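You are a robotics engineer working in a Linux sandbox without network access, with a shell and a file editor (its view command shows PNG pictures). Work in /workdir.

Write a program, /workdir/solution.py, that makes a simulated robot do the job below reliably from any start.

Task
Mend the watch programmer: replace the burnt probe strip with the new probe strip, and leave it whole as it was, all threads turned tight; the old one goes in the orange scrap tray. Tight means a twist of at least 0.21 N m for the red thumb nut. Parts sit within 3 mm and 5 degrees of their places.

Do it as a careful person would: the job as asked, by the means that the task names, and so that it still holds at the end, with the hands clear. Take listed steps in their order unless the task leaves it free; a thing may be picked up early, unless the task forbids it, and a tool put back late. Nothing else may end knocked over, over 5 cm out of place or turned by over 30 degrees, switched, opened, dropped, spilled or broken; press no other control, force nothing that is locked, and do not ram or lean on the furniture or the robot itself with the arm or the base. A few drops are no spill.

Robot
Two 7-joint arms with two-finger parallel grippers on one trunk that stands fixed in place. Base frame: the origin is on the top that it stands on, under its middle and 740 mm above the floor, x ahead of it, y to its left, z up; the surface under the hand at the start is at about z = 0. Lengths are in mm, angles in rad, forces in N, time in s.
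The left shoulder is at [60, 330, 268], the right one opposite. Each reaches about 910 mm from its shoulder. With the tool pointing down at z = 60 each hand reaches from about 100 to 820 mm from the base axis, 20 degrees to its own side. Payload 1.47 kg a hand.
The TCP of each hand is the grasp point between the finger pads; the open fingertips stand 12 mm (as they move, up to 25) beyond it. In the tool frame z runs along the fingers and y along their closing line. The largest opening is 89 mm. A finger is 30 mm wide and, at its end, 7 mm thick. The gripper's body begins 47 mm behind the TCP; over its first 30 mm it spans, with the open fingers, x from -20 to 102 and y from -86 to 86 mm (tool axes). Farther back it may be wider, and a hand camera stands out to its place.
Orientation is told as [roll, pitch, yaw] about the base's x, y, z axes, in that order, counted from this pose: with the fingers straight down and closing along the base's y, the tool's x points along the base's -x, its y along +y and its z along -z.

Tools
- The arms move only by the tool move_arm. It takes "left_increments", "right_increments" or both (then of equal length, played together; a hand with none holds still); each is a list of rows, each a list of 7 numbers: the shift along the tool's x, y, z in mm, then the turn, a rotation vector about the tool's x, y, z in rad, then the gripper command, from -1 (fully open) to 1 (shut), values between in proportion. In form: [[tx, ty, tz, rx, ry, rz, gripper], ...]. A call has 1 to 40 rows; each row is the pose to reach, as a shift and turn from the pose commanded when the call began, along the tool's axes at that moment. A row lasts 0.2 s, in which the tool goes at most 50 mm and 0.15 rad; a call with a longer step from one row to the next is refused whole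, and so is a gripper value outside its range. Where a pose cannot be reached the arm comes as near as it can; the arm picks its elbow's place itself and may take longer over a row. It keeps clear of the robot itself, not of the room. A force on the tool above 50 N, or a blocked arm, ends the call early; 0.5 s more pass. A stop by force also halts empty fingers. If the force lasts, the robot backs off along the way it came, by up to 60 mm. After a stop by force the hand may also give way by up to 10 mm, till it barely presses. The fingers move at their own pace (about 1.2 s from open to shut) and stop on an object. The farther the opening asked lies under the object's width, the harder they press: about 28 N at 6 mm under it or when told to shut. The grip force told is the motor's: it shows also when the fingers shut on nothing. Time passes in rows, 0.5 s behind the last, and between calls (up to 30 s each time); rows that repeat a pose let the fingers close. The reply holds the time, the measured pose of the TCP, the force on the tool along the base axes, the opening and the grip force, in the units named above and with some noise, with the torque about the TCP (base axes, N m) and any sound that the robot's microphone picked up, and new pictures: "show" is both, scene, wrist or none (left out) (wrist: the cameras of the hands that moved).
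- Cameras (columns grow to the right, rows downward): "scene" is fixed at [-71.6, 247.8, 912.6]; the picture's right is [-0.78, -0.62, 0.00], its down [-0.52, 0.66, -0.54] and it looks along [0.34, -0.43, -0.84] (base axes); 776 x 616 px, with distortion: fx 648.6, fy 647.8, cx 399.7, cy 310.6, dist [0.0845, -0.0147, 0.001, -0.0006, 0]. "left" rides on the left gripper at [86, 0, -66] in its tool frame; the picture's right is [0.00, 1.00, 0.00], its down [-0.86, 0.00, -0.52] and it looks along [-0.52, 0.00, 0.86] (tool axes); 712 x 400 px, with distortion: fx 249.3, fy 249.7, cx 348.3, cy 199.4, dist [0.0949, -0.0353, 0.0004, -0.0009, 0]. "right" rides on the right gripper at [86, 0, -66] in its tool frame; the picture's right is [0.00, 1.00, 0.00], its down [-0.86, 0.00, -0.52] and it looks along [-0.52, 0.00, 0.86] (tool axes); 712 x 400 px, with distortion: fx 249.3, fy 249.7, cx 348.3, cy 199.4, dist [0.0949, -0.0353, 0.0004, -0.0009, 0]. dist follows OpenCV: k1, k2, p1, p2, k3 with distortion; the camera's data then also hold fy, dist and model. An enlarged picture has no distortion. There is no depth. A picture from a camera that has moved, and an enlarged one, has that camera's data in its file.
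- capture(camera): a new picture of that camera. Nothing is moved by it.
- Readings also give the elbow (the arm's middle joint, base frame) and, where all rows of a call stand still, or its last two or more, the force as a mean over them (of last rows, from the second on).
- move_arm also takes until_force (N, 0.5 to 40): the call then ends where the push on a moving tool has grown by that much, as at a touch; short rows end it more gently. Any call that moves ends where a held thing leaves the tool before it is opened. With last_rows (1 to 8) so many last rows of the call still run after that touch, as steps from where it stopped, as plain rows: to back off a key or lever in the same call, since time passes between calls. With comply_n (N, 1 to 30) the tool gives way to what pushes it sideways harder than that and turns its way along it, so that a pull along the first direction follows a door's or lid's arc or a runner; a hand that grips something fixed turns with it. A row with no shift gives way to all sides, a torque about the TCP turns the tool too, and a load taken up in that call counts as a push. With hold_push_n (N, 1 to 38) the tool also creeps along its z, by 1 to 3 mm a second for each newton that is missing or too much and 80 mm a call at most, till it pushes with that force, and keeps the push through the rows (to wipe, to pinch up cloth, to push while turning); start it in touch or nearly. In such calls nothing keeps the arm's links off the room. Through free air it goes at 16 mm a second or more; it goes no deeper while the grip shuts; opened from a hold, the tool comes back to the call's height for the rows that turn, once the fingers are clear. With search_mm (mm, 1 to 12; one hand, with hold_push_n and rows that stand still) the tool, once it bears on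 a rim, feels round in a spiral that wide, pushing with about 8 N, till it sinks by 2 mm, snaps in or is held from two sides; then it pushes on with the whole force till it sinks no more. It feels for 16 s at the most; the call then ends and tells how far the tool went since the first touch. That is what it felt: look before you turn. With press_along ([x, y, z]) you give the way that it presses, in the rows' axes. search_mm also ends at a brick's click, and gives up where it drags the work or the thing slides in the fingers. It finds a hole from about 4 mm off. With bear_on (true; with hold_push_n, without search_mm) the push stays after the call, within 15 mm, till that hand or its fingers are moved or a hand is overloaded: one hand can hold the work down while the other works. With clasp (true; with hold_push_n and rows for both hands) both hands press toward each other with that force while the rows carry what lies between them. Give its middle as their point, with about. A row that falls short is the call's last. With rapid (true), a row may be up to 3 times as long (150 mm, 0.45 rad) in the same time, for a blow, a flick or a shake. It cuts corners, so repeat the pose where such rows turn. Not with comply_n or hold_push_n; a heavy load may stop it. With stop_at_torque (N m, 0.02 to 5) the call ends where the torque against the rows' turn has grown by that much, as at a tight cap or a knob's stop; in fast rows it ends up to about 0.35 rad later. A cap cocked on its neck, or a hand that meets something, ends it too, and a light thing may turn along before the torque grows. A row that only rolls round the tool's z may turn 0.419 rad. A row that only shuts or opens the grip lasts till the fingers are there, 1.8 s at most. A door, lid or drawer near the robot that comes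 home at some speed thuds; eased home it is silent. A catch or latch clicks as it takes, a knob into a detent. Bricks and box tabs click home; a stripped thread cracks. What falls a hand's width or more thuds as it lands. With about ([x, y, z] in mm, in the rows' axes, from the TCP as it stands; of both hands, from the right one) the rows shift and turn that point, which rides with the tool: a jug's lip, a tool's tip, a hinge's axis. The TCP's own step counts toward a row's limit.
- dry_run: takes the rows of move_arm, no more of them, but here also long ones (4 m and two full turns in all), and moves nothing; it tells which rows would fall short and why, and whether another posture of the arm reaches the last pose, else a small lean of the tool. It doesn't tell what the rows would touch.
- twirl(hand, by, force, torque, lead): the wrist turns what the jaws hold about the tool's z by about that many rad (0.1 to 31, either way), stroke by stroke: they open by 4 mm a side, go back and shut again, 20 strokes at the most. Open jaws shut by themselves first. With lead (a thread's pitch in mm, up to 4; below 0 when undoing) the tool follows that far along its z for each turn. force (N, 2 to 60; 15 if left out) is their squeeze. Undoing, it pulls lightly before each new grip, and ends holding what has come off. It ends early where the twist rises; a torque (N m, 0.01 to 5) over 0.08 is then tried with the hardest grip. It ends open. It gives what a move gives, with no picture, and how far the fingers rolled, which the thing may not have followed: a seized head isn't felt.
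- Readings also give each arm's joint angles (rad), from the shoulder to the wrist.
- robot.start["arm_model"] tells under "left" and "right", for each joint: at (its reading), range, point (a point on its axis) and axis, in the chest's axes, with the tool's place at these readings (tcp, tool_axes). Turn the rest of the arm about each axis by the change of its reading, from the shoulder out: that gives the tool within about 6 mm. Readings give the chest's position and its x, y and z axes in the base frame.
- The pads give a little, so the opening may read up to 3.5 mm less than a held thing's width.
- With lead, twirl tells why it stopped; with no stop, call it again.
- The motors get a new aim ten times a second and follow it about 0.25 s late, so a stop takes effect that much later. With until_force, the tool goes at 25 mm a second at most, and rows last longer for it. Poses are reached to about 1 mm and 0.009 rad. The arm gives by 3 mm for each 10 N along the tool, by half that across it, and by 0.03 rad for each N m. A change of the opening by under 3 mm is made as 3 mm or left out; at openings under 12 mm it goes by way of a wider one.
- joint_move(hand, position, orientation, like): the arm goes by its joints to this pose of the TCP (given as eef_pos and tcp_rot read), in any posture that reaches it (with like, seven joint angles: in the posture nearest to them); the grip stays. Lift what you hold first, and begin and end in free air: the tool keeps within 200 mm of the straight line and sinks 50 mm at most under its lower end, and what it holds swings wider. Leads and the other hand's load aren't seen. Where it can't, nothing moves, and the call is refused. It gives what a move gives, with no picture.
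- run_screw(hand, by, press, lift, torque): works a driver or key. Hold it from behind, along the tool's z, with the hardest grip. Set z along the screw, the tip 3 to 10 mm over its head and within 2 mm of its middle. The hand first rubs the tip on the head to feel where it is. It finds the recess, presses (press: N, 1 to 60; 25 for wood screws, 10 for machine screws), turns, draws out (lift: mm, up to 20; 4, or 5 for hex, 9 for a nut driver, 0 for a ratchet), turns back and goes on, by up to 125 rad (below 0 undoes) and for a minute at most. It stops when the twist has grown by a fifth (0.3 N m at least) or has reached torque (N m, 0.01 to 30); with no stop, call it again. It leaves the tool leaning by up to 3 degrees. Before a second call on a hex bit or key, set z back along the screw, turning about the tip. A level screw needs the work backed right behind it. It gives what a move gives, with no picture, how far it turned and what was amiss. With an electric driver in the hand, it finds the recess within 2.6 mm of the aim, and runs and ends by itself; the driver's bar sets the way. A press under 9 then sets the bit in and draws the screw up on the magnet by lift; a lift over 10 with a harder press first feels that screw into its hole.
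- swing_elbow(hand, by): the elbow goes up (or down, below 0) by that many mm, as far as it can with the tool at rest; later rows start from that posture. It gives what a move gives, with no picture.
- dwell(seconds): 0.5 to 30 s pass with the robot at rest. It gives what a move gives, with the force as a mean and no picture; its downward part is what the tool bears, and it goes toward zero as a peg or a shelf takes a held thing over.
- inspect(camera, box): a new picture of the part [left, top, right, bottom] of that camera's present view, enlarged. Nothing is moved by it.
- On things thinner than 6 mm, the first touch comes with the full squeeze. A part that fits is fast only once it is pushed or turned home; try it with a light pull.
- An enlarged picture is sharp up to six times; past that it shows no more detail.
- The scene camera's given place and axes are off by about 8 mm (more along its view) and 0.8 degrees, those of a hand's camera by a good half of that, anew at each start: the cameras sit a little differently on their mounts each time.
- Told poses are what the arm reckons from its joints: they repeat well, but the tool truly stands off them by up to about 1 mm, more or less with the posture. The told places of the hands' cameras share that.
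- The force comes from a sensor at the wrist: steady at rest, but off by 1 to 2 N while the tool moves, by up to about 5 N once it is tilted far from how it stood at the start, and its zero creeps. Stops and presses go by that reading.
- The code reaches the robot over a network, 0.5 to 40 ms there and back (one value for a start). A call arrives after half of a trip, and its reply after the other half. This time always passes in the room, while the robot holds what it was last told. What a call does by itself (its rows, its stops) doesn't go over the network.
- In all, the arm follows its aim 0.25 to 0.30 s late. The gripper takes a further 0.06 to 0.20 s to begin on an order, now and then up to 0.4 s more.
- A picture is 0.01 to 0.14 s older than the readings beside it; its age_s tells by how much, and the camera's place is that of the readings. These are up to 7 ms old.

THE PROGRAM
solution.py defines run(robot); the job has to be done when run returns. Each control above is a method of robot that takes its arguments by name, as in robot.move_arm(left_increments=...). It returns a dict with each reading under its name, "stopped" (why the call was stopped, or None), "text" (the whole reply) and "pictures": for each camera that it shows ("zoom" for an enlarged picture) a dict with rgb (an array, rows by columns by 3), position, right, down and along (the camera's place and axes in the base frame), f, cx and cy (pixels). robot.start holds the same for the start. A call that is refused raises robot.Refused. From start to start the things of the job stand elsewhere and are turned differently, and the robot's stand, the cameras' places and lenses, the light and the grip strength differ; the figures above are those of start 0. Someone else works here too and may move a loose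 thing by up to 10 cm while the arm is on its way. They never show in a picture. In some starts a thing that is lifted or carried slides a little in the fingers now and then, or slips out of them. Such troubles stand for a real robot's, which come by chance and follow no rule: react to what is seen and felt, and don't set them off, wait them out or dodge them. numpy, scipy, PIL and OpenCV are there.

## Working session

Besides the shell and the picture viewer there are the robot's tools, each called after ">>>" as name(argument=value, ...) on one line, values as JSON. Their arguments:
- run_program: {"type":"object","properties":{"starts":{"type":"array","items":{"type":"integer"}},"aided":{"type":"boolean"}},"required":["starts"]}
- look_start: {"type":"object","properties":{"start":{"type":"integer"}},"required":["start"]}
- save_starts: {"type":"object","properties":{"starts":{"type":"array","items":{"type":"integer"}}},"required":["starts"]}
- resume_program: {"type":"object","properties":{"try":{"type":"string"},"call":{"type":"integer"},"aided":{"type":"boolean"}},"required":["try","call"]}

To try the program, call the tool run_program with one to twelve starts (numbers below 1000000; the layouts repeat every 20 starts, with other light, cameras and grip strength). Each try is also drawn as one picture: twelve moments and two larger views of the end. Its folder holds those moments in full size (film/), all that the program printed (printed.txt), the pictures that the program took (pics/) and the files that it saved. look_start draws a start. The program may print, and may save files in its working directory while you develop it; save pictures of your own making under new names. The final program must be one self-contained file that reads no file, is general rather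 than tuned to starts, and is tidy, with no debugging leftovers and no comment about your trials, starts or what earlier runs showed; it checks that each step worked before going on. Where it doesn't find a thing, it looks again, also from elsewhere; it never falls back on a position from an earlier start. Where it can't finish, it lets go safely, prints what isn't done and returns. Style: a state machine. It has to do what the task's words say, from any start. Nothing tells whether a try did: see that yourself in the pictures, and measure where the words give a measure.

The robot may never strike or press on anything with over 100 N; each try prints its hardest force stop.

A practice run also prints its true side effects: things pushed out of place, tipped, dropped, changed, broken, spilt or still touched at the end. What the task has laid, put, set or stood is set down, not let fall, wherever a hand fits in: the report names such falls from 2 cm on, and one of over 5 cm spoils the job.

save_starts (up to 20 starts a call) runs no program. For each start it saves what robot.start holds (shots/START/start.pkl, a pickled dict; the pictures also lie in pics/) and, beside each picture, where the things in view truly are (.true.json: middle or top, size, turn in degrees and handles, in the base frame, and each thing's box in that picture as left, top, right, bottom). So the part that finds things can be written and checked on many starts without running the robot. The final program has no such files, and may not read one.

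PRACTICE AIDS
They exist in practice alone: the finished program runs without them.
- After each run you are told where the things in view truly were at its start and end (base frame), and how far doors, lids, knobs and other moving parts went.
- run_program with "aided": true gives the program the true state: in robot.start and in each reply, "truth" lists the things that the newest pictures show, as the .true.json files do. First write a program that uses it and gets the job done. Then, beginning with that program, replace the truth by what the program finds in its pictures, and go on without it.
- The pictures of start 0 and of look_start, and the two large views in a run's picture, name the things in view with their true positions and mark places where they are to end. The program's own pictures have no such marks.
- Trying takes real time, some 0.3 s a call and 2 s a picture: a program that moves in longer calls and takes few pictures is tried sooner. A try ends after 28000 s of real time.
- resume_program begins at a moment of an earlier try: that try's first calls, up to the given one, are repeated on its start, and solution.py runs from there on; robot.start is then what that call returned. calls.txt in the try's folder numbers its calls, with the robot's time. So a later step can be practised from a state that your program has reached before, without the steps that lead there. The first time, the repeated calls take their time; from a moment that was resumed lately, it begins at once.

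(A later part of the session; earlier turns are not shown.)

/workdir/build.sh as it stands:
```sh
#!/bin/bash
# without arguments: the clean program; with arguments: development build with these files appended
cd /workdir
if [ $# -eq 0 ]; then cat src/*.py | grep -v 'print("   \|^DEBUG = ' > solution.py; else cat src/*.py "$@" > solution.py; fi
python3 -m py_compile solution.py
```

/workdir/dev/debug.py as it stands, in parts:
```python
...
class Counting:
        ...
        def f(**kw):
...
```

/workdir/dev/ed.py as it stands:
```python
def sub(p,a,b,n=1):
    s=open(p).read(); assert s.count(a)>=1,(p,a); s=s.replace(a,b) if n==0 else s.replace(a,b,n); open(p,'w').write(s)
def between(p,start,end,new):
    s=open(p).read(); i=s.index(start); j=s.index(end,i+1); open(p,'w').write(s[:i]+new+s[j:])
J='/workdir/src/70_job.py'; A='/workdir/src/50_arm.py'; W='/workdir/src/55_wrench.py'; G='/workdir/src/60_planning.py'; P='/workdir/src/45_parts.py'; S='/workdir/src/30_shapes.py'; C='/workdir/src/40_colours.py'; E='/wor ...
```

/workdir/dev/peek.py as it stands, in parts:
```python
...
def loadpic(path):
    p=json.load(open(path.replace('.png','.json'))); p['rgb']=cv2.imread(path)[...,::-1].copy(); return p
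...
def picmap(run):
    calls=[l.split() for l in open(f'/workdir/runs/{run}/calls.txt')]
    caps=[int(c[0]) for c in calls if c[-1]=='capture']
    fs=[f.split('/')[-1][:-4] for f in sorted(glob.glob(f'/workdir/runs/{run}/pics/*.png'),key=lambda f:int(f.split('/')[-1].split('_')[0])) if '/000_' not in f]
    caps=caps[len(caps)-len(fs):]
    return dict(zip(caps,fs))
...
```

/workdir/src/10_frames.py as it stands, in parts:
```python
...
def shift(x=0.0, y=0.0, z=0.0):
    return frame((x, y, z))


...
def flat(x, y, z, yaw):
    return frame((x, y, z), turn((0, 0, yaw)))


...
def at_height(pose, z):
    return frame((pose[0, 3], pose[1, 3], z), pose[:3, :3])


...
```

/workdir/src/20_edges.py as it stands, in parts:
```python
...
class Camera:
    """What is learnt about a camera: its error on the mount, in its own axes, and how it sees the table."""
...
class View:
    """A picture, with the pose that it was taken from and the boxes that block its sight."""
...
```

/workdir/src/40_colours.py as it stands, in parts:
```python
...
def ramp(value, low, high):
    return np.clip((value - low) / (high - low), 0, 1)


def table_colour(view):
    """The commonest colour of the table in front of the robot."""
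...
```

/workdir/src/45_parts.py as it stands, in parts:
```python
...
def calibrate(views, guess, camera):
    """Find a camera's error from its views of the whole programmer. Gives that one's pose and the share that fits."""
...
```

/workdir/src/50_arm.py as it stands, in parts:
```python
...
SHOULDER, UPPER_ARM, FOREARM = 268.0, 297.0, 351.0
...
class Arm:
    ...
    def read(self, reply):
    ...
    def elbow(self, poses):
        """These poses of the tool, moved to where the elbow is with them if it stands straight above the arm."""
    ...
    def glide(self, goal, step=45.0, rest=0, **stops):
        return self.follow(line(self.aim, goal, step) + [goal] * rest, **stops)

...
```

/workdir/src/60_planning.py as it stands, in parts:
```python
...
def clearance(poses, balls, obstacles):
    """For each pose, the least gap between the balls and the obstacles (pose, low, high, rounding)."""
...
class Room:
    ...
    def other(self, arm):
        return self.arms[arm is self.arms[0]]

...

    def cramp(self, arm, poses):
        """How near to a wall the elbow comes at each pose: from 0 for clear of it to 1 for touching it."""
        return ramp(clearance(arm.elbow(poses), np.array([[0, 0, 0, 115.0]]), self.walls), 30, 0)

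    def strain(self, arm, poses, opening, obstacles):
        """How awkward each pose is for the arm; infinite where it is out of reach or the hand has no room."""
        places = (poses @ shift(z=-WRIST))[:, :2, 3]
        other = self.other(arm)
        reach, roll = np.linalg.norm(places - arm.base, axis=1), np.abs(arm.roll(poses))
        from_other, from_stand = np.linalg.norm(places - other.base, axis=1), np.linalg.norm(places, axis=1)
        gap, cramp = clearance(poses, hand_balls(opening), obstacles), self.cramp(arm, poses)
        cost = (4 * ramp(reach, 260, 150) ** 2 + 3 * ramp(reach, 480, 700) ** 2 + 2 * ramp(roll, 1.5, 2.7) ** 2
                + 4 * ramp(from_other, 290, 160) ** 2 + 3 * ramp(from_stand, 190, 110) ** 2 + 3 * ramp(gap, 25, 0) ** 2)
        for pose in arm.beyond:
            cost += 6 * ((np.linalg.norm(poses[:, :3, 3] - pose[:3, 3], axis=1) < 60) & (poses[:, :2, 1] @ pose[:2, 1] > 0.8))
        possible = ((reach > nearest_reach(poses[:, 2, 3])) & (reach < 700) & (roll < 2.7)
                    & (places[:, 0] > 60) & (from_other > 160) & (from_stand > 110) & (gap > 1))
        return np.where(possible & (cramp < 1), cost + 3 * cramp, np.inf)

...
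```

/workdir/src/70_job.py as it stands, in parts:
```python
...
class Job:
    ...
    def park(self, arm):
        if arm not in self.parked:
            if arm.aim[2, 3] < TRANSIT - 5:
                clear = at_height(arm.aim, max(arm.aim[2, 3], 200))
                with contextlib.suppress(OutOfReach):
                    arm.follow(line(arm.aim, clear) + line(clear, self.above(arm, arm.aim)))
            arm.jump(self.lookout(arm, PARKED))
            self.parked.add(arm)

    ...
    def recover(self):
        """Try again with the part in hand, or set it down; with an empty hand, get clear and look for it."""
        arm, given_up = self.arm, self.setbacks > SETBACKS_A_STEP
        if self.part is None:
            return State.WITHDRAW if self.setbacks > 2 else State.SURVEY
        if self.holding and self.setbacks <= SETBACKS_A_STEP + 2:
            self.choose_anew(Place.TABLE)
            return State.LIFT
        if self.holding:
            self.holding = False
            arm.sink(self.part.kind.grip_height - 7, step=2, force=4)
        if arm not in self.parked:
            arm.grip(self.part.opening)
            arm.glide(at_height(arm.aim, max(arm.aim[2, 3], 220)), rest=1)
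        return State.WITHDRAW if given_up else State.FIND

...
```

>>> run_program(starts=[100,101,102,103,104,105,106,107,108,109])

```text
start 100: the program ran to its end; ended at 984 s after 565 calls; force stops 0; side effects: none; picture: runs/050_start100/film.png
truly, at the start (base frame, mm): new probe strip middle [305.0, 151.0, 10.0], turned -171.0 degrees; nest plate middle [230.0, -105.0, 53.0], turned -90.0 degrees; clamp bar middle [230.0, -105.0, 75.0], turned -90.0 degrees; blue watch module middle [230.0, -30.0, 60.0], turned -90.0 degrees; blue watch module middle [230.0, -80.0, 60.0], turned -90.0 degrees; blue watch module middle [230.0, -130.0, 60.0], turned -90.0 degrees; blue watch module middle [230.0, -180.0, 60.0], turned -90.0 degrees; red thumb nut middle [230.0, 10.0, 93.0], turned -90.0 degrees; red thumb nut middle [230.0, -220.0, 93.0], turned -90.0 degrees; orange scrap tray top [280.0, -425.0, 4.0], turned -90.0 degrees; orange scrap tray middle [280.0, -425.0, 17.0], turned -90.0 degrees; leaflet middle [497.0, -151.0, 133.0], turned -93.0 degrees
truly, at the end (base frame, mm): nest plate middle [230.0, -106.0, 53.0], turned -90.0 degrees; clamp bar middle [230.0, -104.0, 75.0], turned -90.0 degrees; blue watch module middle [231.0, -30.0, 60.0], turned -90.0 degrees; blue watch module middle [230.0, -81.0, 60.0], turned -90.0 degrees; blue watch module middle [230.0, -131.0, 60.0], turned -90.0 degrees; blue watch module middle [230.0, -181.0, 60.0], turned -90.0 degrees; red thumb nut middle [230.0, 10.0, 93.0], turned -135.0 degrees; red thumb nut middle [230.0, -220.0, 93.0], turned 168.0 degrees; burnt probe strip middle [280.0, -424.0, 14.0], turned -90.0 degrees; orange scrap tray top [280.0, -425.0, 4.0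], turned -90.0 degrees
Done: left thumb nut on the table.
Done: right thumb nut on the table.
Done: clamp bar on the table.
Done: nest plate on the table.
Done: burnt probe strip in the scrap tray.
Done: new probe strip in its seat.
Done: nest plate in its seat.
Setback in LOWER: the clamp bar isn't seen in the fingers as it was
Done: clamp bar in its seat.
Done: left thumb nut in its seat.
Done: right thumb nut in its seat.
Done: right thumb nut turned up to 0.12 N m.
Done: left thumb nut turned up to 0.12 N m.
The right thumb nut stands 0.35 N m.
Done: right thumb nut turned up to 0.35 N m.
The left thumb nut stands 0.38 N m.
Done: left thumb nut turned up to 0.35 N m.
The programmer is whole again.

start 101: the program ran to its end; ended at 1091 s after 592 calls; force stops 0; side effects: none; picture: runs/050_start101/film.png
truly, at the start (base frame, mm): new probe strip middle [269.0, 228.0, 10.0], turned -36.0 degrees; nest plate middle [280.0, -55.0, 53.0], turned -90.0 degrees; clamp bar middle [280.0, -55.0, 75.0], turned -90.0 degrees; blue watch module middle [280.0, 20.0, 60.0], turned -90.0 degrees; blue watch module middle [280.0, -30.0, 60.0], turned -90.0 degrees; blue watch module middle [280.0, -80.0, 60.0], turned -90.0 degrees; blue watch module middle [280.0, -130.0, 60.0], turned -90.0 degrees; red thumb nut middle [280.0, 60.0, 93.0], turned -90.0 degrees; red thumb nut middle [280.0, -170.0, 93.0], turned -90.0 degrees; orange scrap tray top [330.0, -375.0, 4.0], turned -90.0 degrees; orange scrap tray middle [330.0, -375.0, 17.0], turned -90.0 degrees; leaflet middle [545.0, 24.0, 133.0], turned -88.0 degrees
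truly, at the end (base frame, mm): nest plate middle [280.0, -55.0, 53.0], turned -90.0 degrees; clamp bar middle [279.0, -55.0, 75.0], turned 90.0 degrees; blue watch module middle [281.0, 20.0, 60.0], turned -90.0 degrees; blue watch module middle [281.0, -30.0, 60.0], turned -90.0 degrees; blue watch module middle [281.0, -80.0, 60.0], turned -90.0 degrees; blue watch module middle [280.0, -130.0, 60.0], turned -90.0 degrees; red thumb nut middle [280.0, 60.0, 93.0], turned 97.0 degrees; red thumb nut middle [280.0, -170.0, 93.0], turned -66.0 degrees; burnt probe strip middle [331.0, -374.0, 14.0], turned -90.0 degrees; orange scrap tray top [330.0, -375.0, 4.0], turned -90.0 degrees
Done: left thumb nut on the table.
Done: right thumb nut on the table.
Done: clamp bar on the table.
Done: nest plate on the table.
Done: burnt probe strip in the scrap tray.
Done: new probe strip in its seat.
Done: nest plate in its seat.
Setback in CARRY: it slipped out of the right hand
Done: clamp bar in its seat.
Done: left thumb nut in its seat.
Done: right thumb nut in its seat.
Done: right thumb nut turned up to 0.12 N m.
Done: left thumb nut turned up to 0.12 N m.
The right thumb nut stands 0.36 N m.
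Done: right thumb nut turned up to 0.35 N m.
The left thumb nut stands 0.36 N m.
Done: left thumb nut turned up to 0.35 N m.
The programmer is whole again.

start 102: the program ran to its end; ended at 914 s after 532 calls; force stops 0; side effects: none; picture: runs/050_start102/film.png
truly, at the start (base frame, mm): new probe strip middle [201.0, 242.0, 10.0], turned 169.0 degrees; nest plate middle [380.0, 95.0, 53.0], turned -90.0 degrees; clamp bar middle [380.0, 95.0, 75.0], turned -90.0 degrees; blue watch module middle [380.0, 170.0, 60.0], turned -90.0 degrees; blue watch module middle [380.0, 120.0, 60.0], turned -90.0 degrees; blue watch module middle [380.0, 70.0, 60.0], turned -90.0 degrees; blue watch module middle [380.0, 20.0, 60.0], turned -90.0 degrees; red thumb nut middle [380.0, 210.0, 93.0], turned -90.0 degrees; red thumb nut middle [380.0, -20.0, 93.0], turned -90.0 degrees; orange scrap tray top [430.0, -225.0, 4.0], turned -90.0 degrees; orange scrap tray middle [430.0, -225.0, 17.0], turned -90.0 degrees; leaflet middle [609.0, 223.0, 133.0], turned -90.0 degrees
truly, at the end (base frame, mm): nest plate middle [380.0, 94.0, 53.0], turned -90.0 degrees; clamp bar middle [381.0, 95.0, 75.0], turned -90.0 degrees; blue watch module middle [381.0, 170.0, 60.0], turned -90.0 degrees; blue watch module middle [380.0, 120.0, 60.0], turned -90.0 degrees; blue watch module middle [380.0, 70.0, 60.0], turned -90.0 degrees; blue watch module middle [381.0, 19.0, 60.0], turned -90.0 degrees; red thumb nut middle [380.0, 210.0, 93.0], turned -122.0 degrees; red thumb nut middle [380.0, -20.0, 93.0], turned -65.0 degrees; burnt probe strip middle [427.0, -224.0, 14.0], turned -90.0 degrees; orange scrap tray top [430.0, -225.0, 4.0], turned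 -90.0 degrees
Done: left thumb nut on the table.
Done: right thumb nut on the table.
Done: clamp bar on the table.
Done: nest plate on the table.
Done: burnt probe strip in the scrap tray.
Done: new probe strip in its seat.
Done: nest plate in its seat.
Done: clamp bar in its seat.
Setback in CARRY: the left thumb nut isn't seen in the fingers as it was
Done: left thumb nut in its seat.
Done: right thumb nut in its seat.
Done: right thumb nut turned up to 0.12 N m.
Done: left thumb nut turned up to 0.12 N m.
The right thumb nut stands 0.35 N m.
Done: right thumb nut turned up to 0.35 N m.
The left thumb nut stands 0.49 N m.
Done: left thumb nut turned up to 0.35 N m.
The programmer is whole again.

start 103: the program ran to its end; ended at 874 s after 507 calls; force stops 0; side effects: none; picture: runs/050_start103/film.png
truly, at the start (base frame, mm): new probe strip middle [171.0, 140.0, 10.0], turned 3.0 degrees; nest plate middle [230.0, -205.0, 53.0], turned -90.0 degrees; clamp bar middle [230.0, -205.0, 75.0], turned -90.0 degrees; blue watch module middle [230.0, -130.0, 60.0], turned -90.0 degrees; blue watch module middle [230.0, -180.0, 60.0], turned -90.0 degrees; blue watch module middle [230.0, -230.0, 60.0], turned -90.0 degrees; blue watch module middle [230.0, -280.0, 60.0], turned -90.0 degrees; red thumb nut middle [230.0, -90.0, 93.0], turned -90.0 degrees; red thumb nut middle [230.0, -320.0, 93.0], turned -90.0 degrees; orange scrap tray top [280.0, -525.0, 4.0], turned -90.0 degrees; leaflet middle [475.0, -125.0, 133.0], turned -94.0 degrees; orange scrap tray middle [280.0, -525.0, 17.0], turned -90.0 degrees
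truly, at the end (base frame, mm): new probe strip middle [230.0, -205.0, 45.0], turned 90.0 degrees; nest plate middle [231.0, -205.0, 53.0], turned -90.0 degrees; clamp bar middle [231.0, -205.0, 75.0], turned -90.0 degrees; blue watch module middle [231.0, -130.0, 60.0], turned -90.0 degrees; blue watch module middle [230.0, -180.0, 60.0], turned -90.0 degrees; blue watch module middle [230.0, -230.0, 60.0], turned -90.0 degrees; blue watch module middle [230.0, -280.0, 60.0], turned -90.0 degrees; red thumb nut middle [230.0, -90.0, 93.0], turned -97.0 degrees; red thumb nut middle [230.0, -320.0, 93.0], turned 170.0 degrees; burnt probe strip middle [280.0, -523.0, 14.0], turned -90.0 degrees; orange scrap tray top [280.0, -525.0, 4.0], turned -90.0 degrees
Done: left thumb nut on the table.
Done: right thumb nut on the table.
Done: clamp bar on the table.
Done: nest plate on the table.
Done: burnt probe strip in the scrap tray.
Done: new probe strip in its seat.
Done: nest plate in its seat.
Done: clamp bar in its seat.
Done: left thumb nut in its seat.
Done: right thumb nut in its seat.
Done: right thumb nut turned up to 0.12 N m.
Done: left thumb nut turned up to 0.12 N m.
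The right thumb nut stands 0.37 N m.
Done: right thumb nut turned up to 0.35 N m.
The left thumb nut stands 0.41 N m.
Done: left thumb nut turned up to 0.35 N m.
The programmer is whole again.

start 104: the program ran to its end; ended at 1697 s after 780 calls; force stops 0; side effects: none; picture: runs/050_start104/film.png
truly, at the start (base frame, mm): new probe strip middle [254.0, 382.0, 10.0], turned -178.0 degrees; nest plate middle [230.0, -55.0, 53.0], turned -90.0 degrees; clamp bar middle [230.0, -55.0, 75.0], turned -90.0 degrees; blue watch module middle [230.0, 20.0, 60.0], turned -90.0 degrees; blue watch module middle [230.0, -30.0, 60.0], turned -90.0 degrees; blue watch module middle [230.0, -80.0, 60.0], turned -90.0 degrees; blue watch module middle [230.0, -130.0, 60.0], turned -90.0 degrees; red thumb nut middle [230.0, 60.0, 93.0], turned -90.0 degrees; red thumb nut middle [230.0, -170.0, 93.0], turned -90.0 degrees; orange scrap tray top [280.0, -375.0, 4.0], turned -90.0 degrees; leaflet middle [446.0, 8.0, 133.0], turned -96.0 degrees; orange scrap tray middle [280.0, -375.0, 17.0], turned -90.0 degrees
truly, at the end (base frame, mm): new probe strip middle [230.0, -55.0, 45.0], turned 90.0 degrees; nest plate middle [163.0, 113.0, 6.0], turned -128.0 degrees; clamp bar middle [287.0, 312.0, 9.0], turned 1.0 degrees; blue watch module middle [209.0, 172.0, 14.0], turned -129.0 degrees; blue watch module middle [209.0, 504.0, 6.0], turned 59.0 degrees; blue watch module middle [304.0, 410.0, 6.0], turned -98.0 degrees; blue watch module middle [116.0, 54.0, 14.0], turned -127.0 degrees; red thumb nut middle [305.0, 472.0, 10.0], turned -101.0 degrees; red thumb nut middle [111.0, -121.0, 10.0], turned 169.0 degrees; burnt probe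 strip middle [274.0, -375.0, 14.0], turned -90.0 degrees; orange scrap tray top [280.0, -375.0, 4.0], turned -90.0 degrees
Done: left thumb nut on the table.
Done: right thumb nut on the table.
Done: clamp bar on the table.
Done: nest plate on the table.
Done: burnt probe strip in the scrap tray.
Done: new probe strip in its seat.
Setback in CARRY: it slipped out of the left hand
Setback in SEARCH: the watch module 1 is nowhere to be seen
Setback in SEARCH: the watch module 1 is nowhere to be seen
Setback in SEARCH: the watch module 1 is nowhere to be seen
Setback in SEARCH: the watch module 1 is nowhere to be seen
Setback in SEARCH: the watch module 1 is nowhere to be seen
Setback in SEARCH: the watch module 1 is nowhere to be seen
Setback in DRAG: no hand gets at the watch module 1
Not done: watch module 1 on the table.
Not done: watch module 1 in its seat.
Not done: nest plate in its seat.
Not done: clamp bar in its seat.
Not done: left thumb nut in its seat.
Not done: right thumb nut in its seat.
Not done: right thumb nut turned up to 0.12 N m.
Not done: left thumb nut turned up to 0.12 N m.
Not done: right thumb nut turned up to 0.35 N m.
Not done: left thumb nut turned up to 0.35 N m.

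start 105: the program ran to its end; ended at 934 s after 533 calls; force stops 0; side effects: none; picture: runs/050_start105/film.png
truly, at the start (base frame, mm): new probe strip middle [269.0, 280.0, 10.0], turned 133.0 degrees; nest plate middle [280.0, -5.0, 53.0], turned -90.0 degrees; clamp bar middle [280.0, -5.0, 75.0], turned -90.0 degrees; blue watch module middle [280.0, 70.0, 60.0], turned -90.0 degrees; blue watch module middle [280.0, 20.0, 60.0], turned -90.0 degrees; blue watch module middle [280.0, -30.0, 60.0], turned -90.0 degrees; blue watch module middle [280.0, -80.0, 60.0], turned -90.0 degrees; red thumb nut middle [280.0, 110.0, 93.0], turned -90.0 degrees; red thumb nut middle [280.0, -120.0, 93.0], turned -90.0 degrees; orange scrap tray top [330.0, -325.0, 4.0], turned -90.0 degrees; orange scrap tray middle [330.0, -325.0, 17.0], turned -90.0 degrees; leaflet middle [528.0, -48.0, 133.0], turned -92.0 degrees
truly, at the end (base frame, mm): nest plate middle [280.0, -5.0, 53.0], turned -90.0 degrees; clamp bar middle [281.0, -4.0, 75.0], turned -90.0 degrees; blue watch module middle [281.0, 71.0, 60.0], turned -90.0 degrees; blue watch module middle [280.0, 21.0, 60.0], turned -90.0 degrees; blue watch module middle [280.0, -29.0, 60.0], turned -90.0 degrees; blue watch module middle [280.0, -79.0, 60.0], turned -90.0 degrees; red thumb nut middle [280.0, 110.0, 93.0], turned -145.0 degrees; red thumb nut middle [280.0, -120.0, 93.0], turned 158.0 degrees; burnt probe strip middle [330.0, -326.0, 14.0], turned -90.0 degrees; orange scrap tray top [330.0, -325.0, 4.0], turned -90.0 degrees
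Done: left thumb nut on the table.
Done: right thumb nut on the table.
Setback in LIFT: it slipped out of the left hand
Done: clamp bar on the table.
Done: nest plate on the table.
Done: burnt probe strip in the scrap tray.
Done: new probe strip in its seat.
Done: nest plate in its seat.
Done: clamp bar in its seat.
Done: left thumb nut in its seat.
Done: right thumb nut in its seat.
Done: right thumb nut turned up to 0.12 N m.
Done: left thumb nut turned up to 0.12 N m.
The right thumb nut stands 0.36 N m.
Done: right thumb nut turned up to 0.35 N m.
The left thumb nut stands 0.36 N m.
Done: left thumb nut turned up to 0.35 N m.
The programmer is whole again.

start 106: the program ran to its end; ended at 872 s after 502 calls; force stops 0; side effects: none; picture: runs/050_start106/film.png
truly, at the start (base frame, mm): new probe strip middle [276.0, 245.0, 10.0], turned -86.0 degrees; nest plate middle [230.0, -55.0, 53.0], turned -90.0 degrees; clamp bar middle [230.0, -55.0, 75.0], turned -90.0 degrees; blue watch module middle [230.0, 20.0, 60.0], turned -90.0 degrees; blue watch module middle [230.0, -30.0, 60.0], turned -90.0 degrees; blue watch module middle [230.0, -80.0, 60.0], turned -90.0 degrees; blue watch module middle [230.0, -130.0, 60.0], turned -90.0 degrees; red thumb nut middle [230.0, 60.0, 93.0], turned -90.0 degrees; red thumb nut middle [230.0, -170.0, 93.0], turned -90.0 degrees; orange scrap tray top [280.0, -375.0, 4.0], turned -90.0 degrees; leaflet middle [509.0, 65.0, 133.0], turned -92.0 degrees; orange scrap tray middle [280.0, -375.0, 17.0], turned -90.0 degrees
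truly, at the end (base frame, mm): nest plate middle [230.0, -55.0, 53.0], turned -90.0 degrees; clamp bar middle [230.0, -54.0, 75.0], turned -90.0 degrees; blue watch module middle [231.0, 20.0, 60.0], turned -90.0 degrees; blue watch module middle [230.0, -30.0, 60.0], turned -90.0 degrees; blue watch module middle [230.0, -80.0, 60.0], turned -90.0 degrees; blue watch module middle [230.0, -130.0, 60.0], turned -90.0 degrees; red thumb nut middle [230.0, 60.0, 93.0], turned -159.0 degrees; red thumb nut middle [230.0, -170.0, 93.0], turned 15.0 degrees; burnt probe strip middle [280.0, -375.0, 14.0], turned -90.0 degrees; orange scrap tray top [280.0, -375.0, 4.0], turned -90.0 degrees
Done: left thumb nut on the table.
Done: right thumb nut on the table.
Done: clamp bar on the table.
Done: nest plate on the table.
Done: burnt probe strip in the scrap tray.
Done: new probe strip in its seat.
Done: nest plate in its seat.
Done: clamp bar in its seat.
Done: left thumb nut in its seat.
Done: right thumb nut in its seat.
Done: right thumb nut turned up to 0.12 N m.
Done: left thumb nut turned up to 0.12 N m.
The right thumb nut stands 0.36 N m.
Done: right thumb nut turned up to 0.35 N m.
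The left thumb nut stands 0.41 N m.
Done: left thumb nut turned up to 0.35 N m.
The programmer is whole again.

start 107: the program ran to its end; ended at 876 s after 513 calls; force stops 0; side effects: none; picture: runs/050_start107/film.png
truly, at the start (base frame, mm): new probe strip middle [285.0, 62.0, 10.0], turned 160.0 degrees; nest plate middle [280.0, -155.0, 53.0], turned -90.0 degrees; clamp bar middle [280.0, -155.0, 75.0], turned -90.0 degrees; blue watch module middle [280.0, -80.0, 60.0], turned -90.0 degrees; blue watch module middle [280.0, -130.0, 60.0], turned -90.0 degrees; blue watch module middle [280.0, -180.0, 60.0], turned -90.0 degrees; blue watch module middle [280.0, -230.0, 60.0], turned -90.0 degrees; red thumb nut middle [280.0, -40.0, 93.0], turned -90.0 degrees; red thumb nut middle [280.0, -270.0, 93.0], turned -90.0 degrees; orange scrap tray top [330.0, -475.0, 4.0], turned -90.0 degrees; orange scrap tray middle [330.0, -475.0, 17.0], turned -90.0 degrees; leaflet middle [528.0, -226.0, 133.0], turned -96.0 degrees
truly, at the end (base frame, mm): nest plate middle [280.0, -154.0, 53.0], turned -90.0 degrees; clamp bar middle [280.0, -155.0, 75.0], turned -90.0 degrees; blue watch module middle [280.0, -79.0, 60.0], turned -90.0 degrees; blue watch module middle [279.0, -129.0, 60.0], turned -90.0 degrees; blue watch module middle [279.0, -179.0, 60.0], turned -90.0 degrees; blue watch module middle [279.0, -229.0, 60.0], turned -90.0 degrees; red thumb nut middle [280.0, -40.0, 93.0], turned -137.0 degrees; red thumb nut middle [280.0, -270.0, 93.0], turned -108.0 degrees; burnt probe strip middle [330.0, -474.0, 14.0], turned -90.0 degrees; orange scrap tray top [330.0, -475.0, 4.0], turned -90.0 degrees
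Done: left thumb nut on the table.
Done: right thumb nut on the table.
Done: clamp bar on the table.
Done: nest plate on the table.
Done: burnt probe strip in the scrap tray.
Done: new probe strip in its seat.
Done: nest plate in its seat.
Done: clamp bar in its seat.
Done: left thumb nut in its seat.
Done: right thumb nut in its seat.
Done: right thumb nut turned up to 0.12 N m.
Done: left thumb nut turned up to 0.12 N m.
The right thumb nut stands 0.36 N m.
Done: right thumb nut turned up to 0.35 N m.
The left thumb nut stands 0.38 N m.
Done: left thumb nut turned up to 0.35 N m.
The programmer is whole again.

start 108: the program ran to its end; ended at 1402 s after 600 calls; force stops 1, the hardest at 50 N; side effects: none; picture: runs/050_start108/film.png
truly, at the start (base frame, mm): new probe strip middle [286.0, 312.0, 10.0], turned -95.0 degrees; nest plate middle [280.0, -5.0, 53.0], turned -90.0 degrees; clamp bar middle [280.0, -5.0, 75.0], turned -90.0 degrees; blue watch module middle [280.0, 70.0, 60.0], turned -90.0 degrees; blue watch module middle [280.0, 20.0, 60.0], turned -90.0 degrees; blue watch module middle [280.0, -30.0, 60.0], turned -90.0 degrees; blue watch module middle [280.0, -80.0, 60.0], turned -90.0 degrees; red thumb nut middle [280.0, 110.0, 93.0], turned -90.0 degrees; red thumb nut middle [280.0, -120.0, 93.0], turned -90.0 degrees; orange scrap tray top [330.0, -325.0, 4.0], turned -90.0 degrees; leaflet middle [508.0, 64.0, 133.0], turned -101.0 degrees; orange scrap tray middle [330.0, -325.0, 17.0], turned -90.0 degrees
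truly, at the end (base frame, mm): new probe strip middle [286.0, 312.0, 10.0], turned -95.0 degrees; nest plate middle [380.0, 453.0, 6.0], turned -71.0 degrees; clamp bar middle [160.0, 86.0, 9.0], turned -90.0 degrees; blue watch module middle [356.0, 524.0, 14.0], turned -72.0 degrees; blue watch module middle [372.0, 477.0, 14.0], turned -71.0 degrees; blue watch module middle [389.0, 430.0, 14.0], turned -71.0 degrees; blue watch module middle [405.0, 382.0, 14.0], turned -71.0 degrees; red thumb nut middle [368.0, 232.0, 10.0], turned -167.0 degrees; red thumb nut middle [159.0, -121.0, 10.0], turned 171.0 degrees; burnt probe strip middle [280.0, -4.0, 45.0], turned -90.0 degrees; orange scrap tray top [330.0, -325.0, 4.0], turned -90.0 degrees
Done: left thumb nut on the table.
Done: right thumb nut on the table.
Setback in LIFT: it slipped out of the left hand
Done: clamp bar on the table.
Done: nest plate on the table.
Setback in CARRY: it slipped out of the right hand
Setback in SEARCH: the watch module 3 is nowhere to be seen
Setback in SEARCH: the watch module 4 is nowhere to be seen
Setback in PICK_UP: the fingers don't have the watch module 1
Setback in PICK_UP: stopped in row 1 (left hand): the force on the tool passed its limit at 50 N (the readings are from after the stop); the commanded pose is now the measured one
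Setback in SEARCH: the watch module 1 is nowhere to be seen
Setback in SEARCH: the watch module 1 is nowhere to be seen
Setback in SEARCH: the watch module 1 is nowhere to be seen
Not done: watch module 1 on the table.
Not done: watch module 3 on the table.
Not done: watch module 4 on the table.
Not done: watch module 1 in its seat.
Not done: watch module 3 in its seat.
Not done: watch module 4 in its seat.
Not done: burnt probe strip in the scrap tray.
Not done: new probe strip in its seat.
Not done: nest plate in its seat.
Not done: clamp bar in its seat.
Not done: left thumb nut in its seat.
Not done: right thumb nut in its seat.
Not done: right thumb nut turned up to 0.12 N m.
Not done: left thumb nut turned up to 0.12 N m.
Not done: right thumb nut turned up to 0.35 N m.
Not done: left thumb nut turned up to 0.35 N m.

start 109: the program ran to its end; ended at 1066 s after 595 calls; force stops 0; side effects: none; picture: runs/050_start109/film.png
truly, at the start (base frame, mm): new probe strip middle [320.0, 225.0, 10.0], turned 55.0 degrees; nest plate middle [280.0, -105.0, 53.0], turned -90.0 degrees; clamp bar middle [280.0, -105.0, 75.0], turned -90.0 degrees; blue watch module middle [280.0, -30.0, 60.0], turned -90.0 degrees; blue watch module middle [280.0, -80.0, 60.0], turned -90.0 degrees; blue watch module middle [280.0, -130.0, 60.0], turned -90.0 degrees; blue watch module middle [280.0, -180.0, 60.0], turned -90.0 degrees; red thumb nut middle [280.0, 10.0, 93.0], turned -90.0 degrees; red thumb nut middle [280.0, -220.0, 93.0], turned -90.0 degrees; orange scrap tray top [330.0, -425.0, 4.0], turned -90.0 degrees; leaflet middle [560.0, -92.0, 133.0], turned -89.0 degrees; orange scrap tray middle [330.0, -425.0, 17.0], turned -90.0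 degrees
truly, at the end (base frame, mm): nest plate middle [280.0, -105.0, 53.0], turned -90.0 degrees; clamp bar middle [281.0, -105.0, 75.0], turned -90.0 degrees; blue watch module middle [280.0, -29.0, 60.0], turned -90.0 degrees; blue watch module middle [280.0, -79.0, 60.0], turned -90.0 degrees; blue watch module middle [280.0, -129.0, 60.0], turned -90.0 degrees; blue watch module middle [280.0, -179.0, 60.0], turned -90.0 degrees; red thumb nut middle [280.0, 10.0, 93.0], turned -62.0 degrees; red thumb nut middle [280.0, -220.0, 93.0], turned -172.0 degrees; burnt probe strip middle [329.0, -425.0, 14.0], turned -90.0 degrees; orange scrap tray top [330.0, -425.0, 4.0], turned -90.0 degrees
Setback in CARRY: it slipped out of the right hand
Setback in CARRY: stopped in row 16 (right hand): the arm was blocked (forearm on something outside); the commanded pose is now the measured one
Done: left thumb nut on the table.
Done: right thumb nut on the table.
Done: clamp bar on the table.
Done: nest plate on the table.
Done: burnt probe strip in the scrap tray.
Done: new probe strip in its seat.
Done: nest plate in its seat.
Setback in VERIFY: the clamp bar isn't seen in its seat
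Done: clamp bar in its seat.
Done: left thumb nut in its seat.
Done: right thumb nut in its seat.
Done: right thumb nut turned up to 0.12 N m.
Done: left thumb nut turned up to 0.12 N m.
The right thumb nut stands 0.38 N m.
Done: right thumb nut turned up to 0.35 N m.
The left thumb nut stands 0.36 N m.
Done: left thumb nut turned up to 0.35 N m.
The programmer is whole again.
```

```bash
cd /workdir && cp solution.py /workdir/dev/solution_050.py && ./build.sh dev/debug.py && cat shots/0/pics/*scene.true.json | head -c 2500
```

```text
{"time_s": 0.0, "things": [{"name": "new probe strip", "centre": [305.0, 151.0, 10.0], "size": [190.0, 30.0, 20.0], "yaw": -171.0, "tilt": 0, "foot_top_z": [0.0, 20.0], "box": [166, 436, 292, 521]}, {"name": "nest plate", "centre": [230.0, -105.0, 53.0], "size": [256.0, 54.0, 12.0], "yaw": -90.0, "tilt": 0, "foot_top_z": [47.0, 58.0], "box": [312, 296, 448, 438]}, {"name": "clamp bar", "centre": [230.0, -105.0, 75.0], "size": [256.0, 24.0, 18.0], "yaw": -90.0, "tilt": 0, "foot_top_z": [66.0, 84.0], "box": [318, 298, 442, 424]}, {"name": "blue watch module", "centre": [230.0, -30.0, 60.0], "size": [33.0, 39.0, 11.0], "yaw": -90.0, "tilt": 0, "foot_top_z": [55.0, 66.0], "box": [347, 390, 367, 411]}, {"name": "blue watch module", "centre": [230.0, -80.0, 60.0], "size": [33.0, 39.0, 11.0], "yaw": -90.0, "tilt": 0, "foot_top_z": [55.0, 66.0], "box": [370, 366, 388, 385]}, {"name": "blue watch module", "centre": [230.0, -130.0, 60.0], "size": [33.0, 39.0, 11.0], "yaw": -90.0, "tilt": 0, "foot_top_z": [55.0, 66.0], "box": [391, 343, 409, 362]}, {"name": "blue watch module", "centre": [230.0, -180.0, 60.0], "size": [33.0, 39.0, 11.0], "yaw": -90.0, "tilt": 0, "foot_top_z": [55.0, 66.0], "box": [411, 320, 429, 339]}, {"name": "red thumb nut", "centre":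 [230.0, 10.0, 93.0], "size": [30.0, 30.0, 19.0], "yaw": -90.0, "tilt": 0, "foot_top_z": [84.0, 103.0], "box": [319, 393, 342, 418]}, {"name": "red thumb nut", "centre": [230.0, -220.0, 93.0], "size": [30.0, 30.0, 19.0], "yaw": -90.0, "tilt": 0, "foot_top_z": [84.0, 103.0], "box": [421, 285, 441, 306]}, {"name": "orange scrap tray", "top": [280.0, -425.0, 4.0], "size": [226.0, 86.0], "yaw": -90.0}, {"name": "leaflet", "centre": [497.0, -151.0, 133.0], "size": [420.0, 193.0, 265.0], "yaw": -93.0, "tilt": 0, "foot_top_z": [0.0, 265.0], "box": [154, 68, 402, 390]}, {"name": "orange scrap tray", "centre": [280.0, -425.0, 17.0], "size": [260.0, 120.0, 34.0], "yaw": -90.0, "tilt": 0, "foot_top_z": [0.0, 34.0], "box": [409, 173, 524, 290]}]}
```

>>> run_program(starts=[104,108,109], aided=true)

```text
start 104: the program ran to its end; ended at 328 s after 156 calls; force stops 0; side effects: none; picture: runs/051_start104/film.png
truly, at the start (base frame, mm): new probe strip middle [254.0, 382.0, 10.0], turned -178.0 degrees; nest plate middle [230.0, -55.0, 53.0], turned -90.0 degrees; clamp bar middle [230.0, -55.0, 75.0], turned -90.0 degrees; blue watch module middle [230.0, 20.0, 60.0], turned -90.0 degrees; blue watch module middle [230.0, -30.0, 60.0], turned -90.0 degrees; blue watch module middle [230.0, -80.0, 60.0], turned -90.0 degrees; blue watch module middle [230.0, -130.0, 60.0], turned -90.0 degrees; red thumb nut middle [230.0, 60.0, 93.0], turned -90.0 degrees; red thumb nut middle [230.0, -170.0, 93.0], turned -90.0 degrees; orange scrap tray top [280.0, -375.0, 4.0], turned -90.0 degrees; leaflet middle [446.0, 8.0, 133.0], turned -96.0 degrees; orange scrap tray middle [280.0, -375.0, 17.0], turned -90.0 degrees
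truly, at the end (base frame, mm): new probe strip middle [254.0, 382.0, 10.0], turned -178.0 degrees; nest plate middle [230.0, -55.0, 53.0], turned -90.0 degrees; clamp bar middle [230.0, -55.0, 75.0], turned -90.0 degrees; blue watch module middle [230.0, 20.0, 61.0], turned -90.0 degrees; blue watch module middle [230.0, -30.0, 61.0], turned -90.0 degrees; blue watch module middle [230.0, -80.0, 61.0], turned -90.0 degrees; blue watch module middle [230.0, -130.0, 60.0], turned -90.0 degrees; red thumb nut middle [288.0, 152.0, 10.0], turned -99.0 degrees; red thumb nut middle [145.0, -160.0, 10.0], turned -61.0 degrees; orange scrap tray top [280.0, -375.0, 4.0], turned -90.0 degrees; orange scrap tray middle [280.0, -375.0, 17.0], turned -90.0 degrees; leaflet middle [446.0, 8.0, 133.0], turned -96.0 degrees
Setback in RECOVER: the left arm falls short
SUMMARY calls 156 clock 328 MB 183 left ['right thumb nut on the table']

start 108: the program ran to its end; ended at 873 s after 499 calls; force stops 0; side effects: none; picture: runs/051_start108/film.png
truly, at the start (base frame, mm): new probe strip middle [286.0, 312.0, 10.0], turned -95.0 degrees; nest plate middle [280.0, -5.0, 53.0], turned -90.0 degrees; clamp bar middle [280.0, -5.0, 75.0], turned -90.0 degrees; blue watch module middle [280.0, 70.0, 60.0], turned -90.0 degrees; blue watch module middle [280.0, 20.0, 60.0], turned -90.0 degrees; blue watch module middle [280.0, -30.0, 60.0], turned -90.0 degrees; blue watch module middle [280.0, -80.0, 60.0], turned -90.0 degrees; red thumb nut middle [280.0, 110.0, 93.0], turned -90.0 degrees; red thumb nut middle [280.0, -120.0, 93.0], turned -90.0 degrees; orange scrap tray top [330.0, -325.0, 4.0], turned -90.0 degrees; leaflet middle [508.0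, 64.0, 133.0], turned -101.0 degrees; orange scrap tray middle [330.0, -325.0, 17.0], turned -90.0 degrees
truly, at the end (base frame, mm): nest plate middle [280.0, -4.0, 53.0], turned -90.0 degrees; clamp bar middle [281.0, -4.0, 75.0], turned -90.0 degrees; blue watch module middle [281.0, 71.0, 60.0], turned -90.0 degrees; blue watch module middle [281.0, 21.0, 60.0], turned -90.0 degrees; blue watch module middle [281.0, -30.0, 60.0], turned -90.0 degrees; blue watch module middle [281.0, -80.0, 60.0], turned -90.0 degrees; red thumb nut middle [280.0, 110.0, 93.0], turned -158.0 degrees; red thumb nut middle [280.0, -120.0, 93.0], turned -133.0 degrees; burnt probe strip middle [329.0, -324.0, 14.0], turned -90.0 degrees; orange scrap tray top [330.0, -325.0, 4.0], turned -90.0 degrees
SUMMARY calls 499 clock 873 MB 183 left []

start 109: the program ran to its end; ended at 874 s after 511 calls; force stops 0; side effects: none; picture: runs/051_start109/film.png
truly, at the start (base frame, mm): new probe strip middle [320.0, 225.0, 10.0], turned 55.0 degrees; nest plate middle [280.0, -105.0, 53.0], turned -90.0 degrees; clamp bar middle [280.0, -105.0, 75.0], turned -90.0 degrees; blue watch module middle [280.0, -30.0, 60.0], turned -90.0 degrees; blue watch module middle [280.0, -80.0, 60.0], turned -90.0 degrees; blue watch module middle [280.0, -130.0, 60.0], turned -90.0 degrees; blue watch module middle [280.0, -180.0, 60.0], turned -90.0 degrees; red thumb nut middle [280.0, 10.0, 93.0], turned -90.0 degrees; red thumb nut middle [280.0, -220.0, 93.0], turned -90.0 degrees; orange scrap tray top [330.0, -425.0, 4.0], turned -90.0 degrees; leaflet middle [560.0, -92.0, 133.0], turned -89.0 degrees; orange scrap tray middle [330.0, -425.0, 17.0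], turned -90.0 degrees
truly, at the end (base frame, mm): nest plate middle [280.0, -104.0, 53.0], turned -90.0 degrees; clamp bar middle [280.0, -105.0, 75.0], turned -90.0 degrees; blue watch module middle [280.0, -29.0, 60.0], turned -90.0 degrees; blue watch module middle [280.0, -79.0, 60.0], turned -90.0 degrees; blue watch module middle [281.0, -129.0, 60.0], turned -90.0 degrees; blue watch module middle [281.0, -179.0, 60.0], turned -90.0 degrees; red thumb nut middle [280.0, 10.0, 93.0], turned 167.0 degrees; red thumb nut middle [280.0, -220.0, 93.0], turned -74.0 degrees; burnt probe strip middle [331.0, -425.0, 14.0], turned -90.0 degrees; orange scrap tray top [330.0, -425.0, 4.0], turned -90.0 degrees
SUMMARY calls 511 clock 874 MB 183 left []
```

```bash
cd /workdir; grep -v "   fit\|turns" runs/051_start104/log.txt | cut -c1-260 | sed -n '8,70p' | uniq | head -60
```

```text
[43 85s] SIGHT left thumb nut left tool [-0.  0.] roll -1.8 -> TABLE [288. 152.] 0 roll -0.6
   off [[-0.0, -1.6, 0.0], [-0.0, -1.6, 0.0]]
[48 103s] GRASP  
   seen 0.91 [-0.04  0.07 -0.07]
[55 110s] UNSCREW  
[79 189s] LIFT  
   share 0.99 of 0.91
   hold d [-0.1  0.4  0. ] [0 0 0] | true-est [ 0.2 -0.  -1. ] span 19 est tilt 2
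[81 190s] CARRY  
   share 1.00 of 0.91
   hold d [ 0. -0.  0.] [0 0 0] | true-est [-0.1  0.2 -0.7] span 19 est tilt 4
[83 196s] LOWER  
   down [ 0.2 -0.4 -0.2] [ 0.1 -0.1  0.2] [0.01 0.02 0.  ]
[87 203s] RELEASE  
[89 205s] VERIFY  
Done: left thumb nut on the table.
[90 205s] SIGHT right thumb nut left tool [-0.  0.] roll -1.8 -> TABLE [ 112. -120.] -90 roll -1.6
   off [[0.3, 1.4, 0.0], [0.3, 1.4, 0.0]]
[92 211s] GRASP  
   seen 0.98 [-0.02  0.43 -0.47]
[101 219s] UNSCREW  
[125 298s] LIFT  
   share 0.99 of 0.98
   hold d [ 0.1 -0.2 -0.3] [0 0 0] | true-est [-0.1 -0.  -0.2] span 19 est tilt 3
[127 300s] CARRY  
   !! 128 stopped in row 22 (left hand): the held thing left the tool; the commanded pose is now the measured one
Setback in CARRY: it slipped out of the left hand
[128 305s] RECOVER  
   !! 130 left hand out of reach, approached as far as the arm can: row 4 (row 4: the arm would meet the other arm; short by 37.0 mm and 0.0 rad)
Setback in RECOVER: the left arm falls short
[130 307s] RECOVER  
   !! 132 left hand out of reach, approached as far as the arm can: row 1 (row 1: the arm would meet the other arm; short by 37.0 mm and 0.0 rad)
Setback in RECOVER: the left arm falls short
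[132 309s] RECOVER  
   !! 134 left hand out of reach, approached as far as the arm can: row 1 (row 1: the arm would meet the other arm; short by 37.0 mm and 0.0 rad)
Setback in RECOVER: the left arm falls short
[134 310s] RECOVER  
   !! 136 left hand out of reach, approached as far as the arm can: row 1 (row 1: the arm would meet the other arm; short by 37.0 mm and 0.0 rad)
Setback in RECOVER: the left arm falls short
[136 312s] RECOVER  
   !! 138 left hand out of reach, approached as far as the arm can: row 1 (row 1: the arm would meet the other arm; short by 37.0 mm and 0.0 rad)
Setback in RECOVER: the left arm falls short
[138 314s] RECOVER  
   !! 140 left hand out of reach, approached as far as the arm can: row 1 (row 1: the arm would meet the other arm; short by 37.0 mm and 0.0 rad)
Setback in RECOVER: the left arm falls short
[140 315s] RECOVER  
   !! 142 left hand out of reach, approached as far as the arm can: row 1 (row 1: the arm would meet the other arm; short by 37.0 mm and 0.0 rad)
Setback in RECOVER: the left arm falls short
[142 317s] RECOVER  
   !! 144 left hand out of reach, approached as far as the arm can: row 1 (row 1: the arm would meet the other arm; short by 37.0 mm and 0.0 rad)
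Setback in RECOVER: the left arm falls short
[144 318s] RECOVER  
   !! 146 left hand out of reach, approached as far as the arm can: row 1 (row 1: the arm would meet the other arm; short by 37.0 mm and 0.0 rad)
Setback in RECOVER: the left arm falls short
[146 320s] RECOVER  
   !! 148 left hand out of reach, approached as far as the arm can: row 1 (row 1: the arm would meet the other arm; short by 37.0 mm and 0.0 rad)
Setback in RECOVER: the left arm falls short
[148 321s] RECOVER  
   !! 150 left hand out of reach, approached as far as the arm can: row 1 (row 1: the arm would meet the other arm; short by 37.0 mm and 0.0 rad)
Setback in RECOVER: the left arm falls short
```

```bash
cd /workdir && head -5 runs/050_start108/calls.txt; ls runs/050_start108 runs/050_start108/pics | head -20; awk '{print $NF}' runs/050_start108/calls.txt | sed -n '170,330p' | uniq -c | tr '\n' ' ' | sed 's/  */ /g' | cut -c1-1500
```

```text
1 3.6 s joint_move
2 4.6 s move_arm
3 8.1 s joint_move
4 9.6 s joint_move
5 10.6 s move_arm
runs/050_start108:
calls.txt
film
film.png
pics
printed.txt
solution.py

runs/050_start108/pics:
000_left.json
000_left.png
000_right.json
000_right.png
000_scene.json
000_scene.png
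007_left.json
007_left.png
009_left.json
009_left.png
014_right.json
 1 move_arm 1 capture 1 move_arm 1 capture 6 move_arm 1 capture 1 move_arm 1 capture 1 move_arm 1 capture 1 move_arm 1 capture 1 move_arm 1 capture 1 move_arm 1 capture 1 dry_run 3 move_arm 1 capture 2 move_arm 1 capture 1 move_arm 1 capture 1 move_arm 1 capture 6 move_arm 1 capture 1 move_arm 2 joint_move 1 move_arm 1 capture 1 dry_run 4 move_arm 1 capture 2 move_arm 1 capture 1 move_arm 1 capture 4 move_arm 1 capture 1 move_arm 1 capture 1 move_arm 1 capture 1 move_arm 1 capture 1 move_arm 2 joint_move 1 move_arm 1 capture 1 move_arm 1 capture 1 move_arm 1 capture 1 move_arm 1 capture 2 move_arm 1 capture 1 move_arm 1 capture 1 move_arm 1 capture 1 move_arm 1 capture 2 move_arm 1 capture 1 move_arm 1 capture 1 move_arm 1 capture 1 move_arm 1 capture 1 move_arm 2 joint_move 1 move_arm 1 capture 1 move_arm 1 capture 2 joint_move 1 move_arm 1 capture 1 move_arm 1 capture 2 joint_move 1 move_arm 1 capture 1 move_arm 1 capture 1 move_arm 1 capture 1 move_arm 1 capture 1 move_arm 2 joint_move 1 move_arm 1 capture 1 move_arm 1 capture 1 move_arm 1 capture 1 move_arm 1 capture 3 move_arm 2 joint_move 1 move_arm 1 capture 1 move_arm 1 capture 1 move_arm 1 capture 1 move_arm 1 capture 2 move_arm 1 capture 1 move_arm 1 capture 1 move_arm 1 capture 1 move_arm 1 capture 1 move_arm 2 joint_move 1 move_arm 1 capture 1 move_arm 1 capture 2 joint_move 
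```

```bash
cd /workdir && python3 - <<'EOF'
exec(open('dev/ed.py').read())
between(G,'    def cramp(self','    def strain(','''    def cramp(self, arm, poses):
        """How near the elbow comes to a wall, or the hand to the other shoulder: from 0 for clear to 1 for touching."""
        from_wall = clearance(arm.elbow(poses), np.zeros((1, 4)), self.walls)
        from_shoulder = np.linalg.norm((poses @ shift(z=-90))[:, :3, 3] - np.r_[self.other(arm).base, SHOULDER], axis=1)
        return np.maximum(ramp(from_wall, 145, 115), ramp(from_shoulder, 220, 195))

''')
sub(J,'''            arm.glide(at_height(arm.aim, max(arm.aim[2, 3], 220)), rest=1)
''','''            with contextlib.suppress(OutOfReach):
                arm.glide(at_height(arm.aim, max(arm.aim[2, 3], 150)), rest=1)
''')
EOF
cat > dev/recal.py <<'EOF'
exec(open('/workdir/dev/peek.py').read())
def pics(run):
    return sorted((int(f.split('/')[-1].split('_')[0]),f.split('_')[-1][:-4],f) for f in glob.glob(f'/workdir/runs/{run}/pics/*.png') if 'scene' not in f)
def recal(run,dev):
    """cameras calibrated from the run's own first pictures"""
    ps=pics(run); cams={}
    for side in ('left','right'):
        cam=Camera(); mine=[f for n,s,f in ps if s==side]
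        cam.table=table_colour(View(loadpic(mine[1]),cam))
        views=[View(loadpic(f),cam) for f in mine[3:7]]
        pose,share=calibrate(views,dev,cam); print(side,share,cam.error,pose[:3,3]); cams[side]=cam
    return cams
EOF
cat > /tmp/a.py <<'EOF'
exec(open('/workdir/dev/recal.py').read())
run='050_start108'
cams=recal(run,flat(280,-5,0,-np.pi/2)); pickle.dump({k:(c.error,c.table) for k,c in cams.items()},open('/tmp/cams.pkl','wb'))
m=picmap(run)
for c in m:
    if 215<c<262: p=loadpic(f'/workdir/runs/{run}/pics/{m[c]}.png'); print(c,m[c],np.round(p['position']))
EOF
python3 /tmp/a.py
```

```text
left 0.7111992945326279 [ 0.08  2.24 -2.92 -0.    0.    0.  ] [280.28  -3.32  -0.  ]
right 0.6787857142857143 [-1.57  2.56  8.87  0.    0.    0.  ] [278.64  -5.1    0.  ]
220 259_right [279.  80. 150.]
223 262_right [279.  80. 128.]
225 264_right [279.  81. 140.]
230 270_right [ 341. -139.  297.]
232 272_right [420.  33. 257.]
234 274_right [263. 139. 298.]
236 276_right [133.   4. 257.]
241 282_left [361. 312. 297.]
243 284_left [523. 410. 257.]
245 286_left [455. 586. 297.]
247 288_left [270. 548. 257.]
250 292_left [365. 379. 298.]
252 294_left [502. 508. 257.]
254 296_left [399. 666. 297.]
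256 298_left [225. 591. 258.]
259 302_left [361. 290. 297.]
261 304_left [529. 375. 257.]
```

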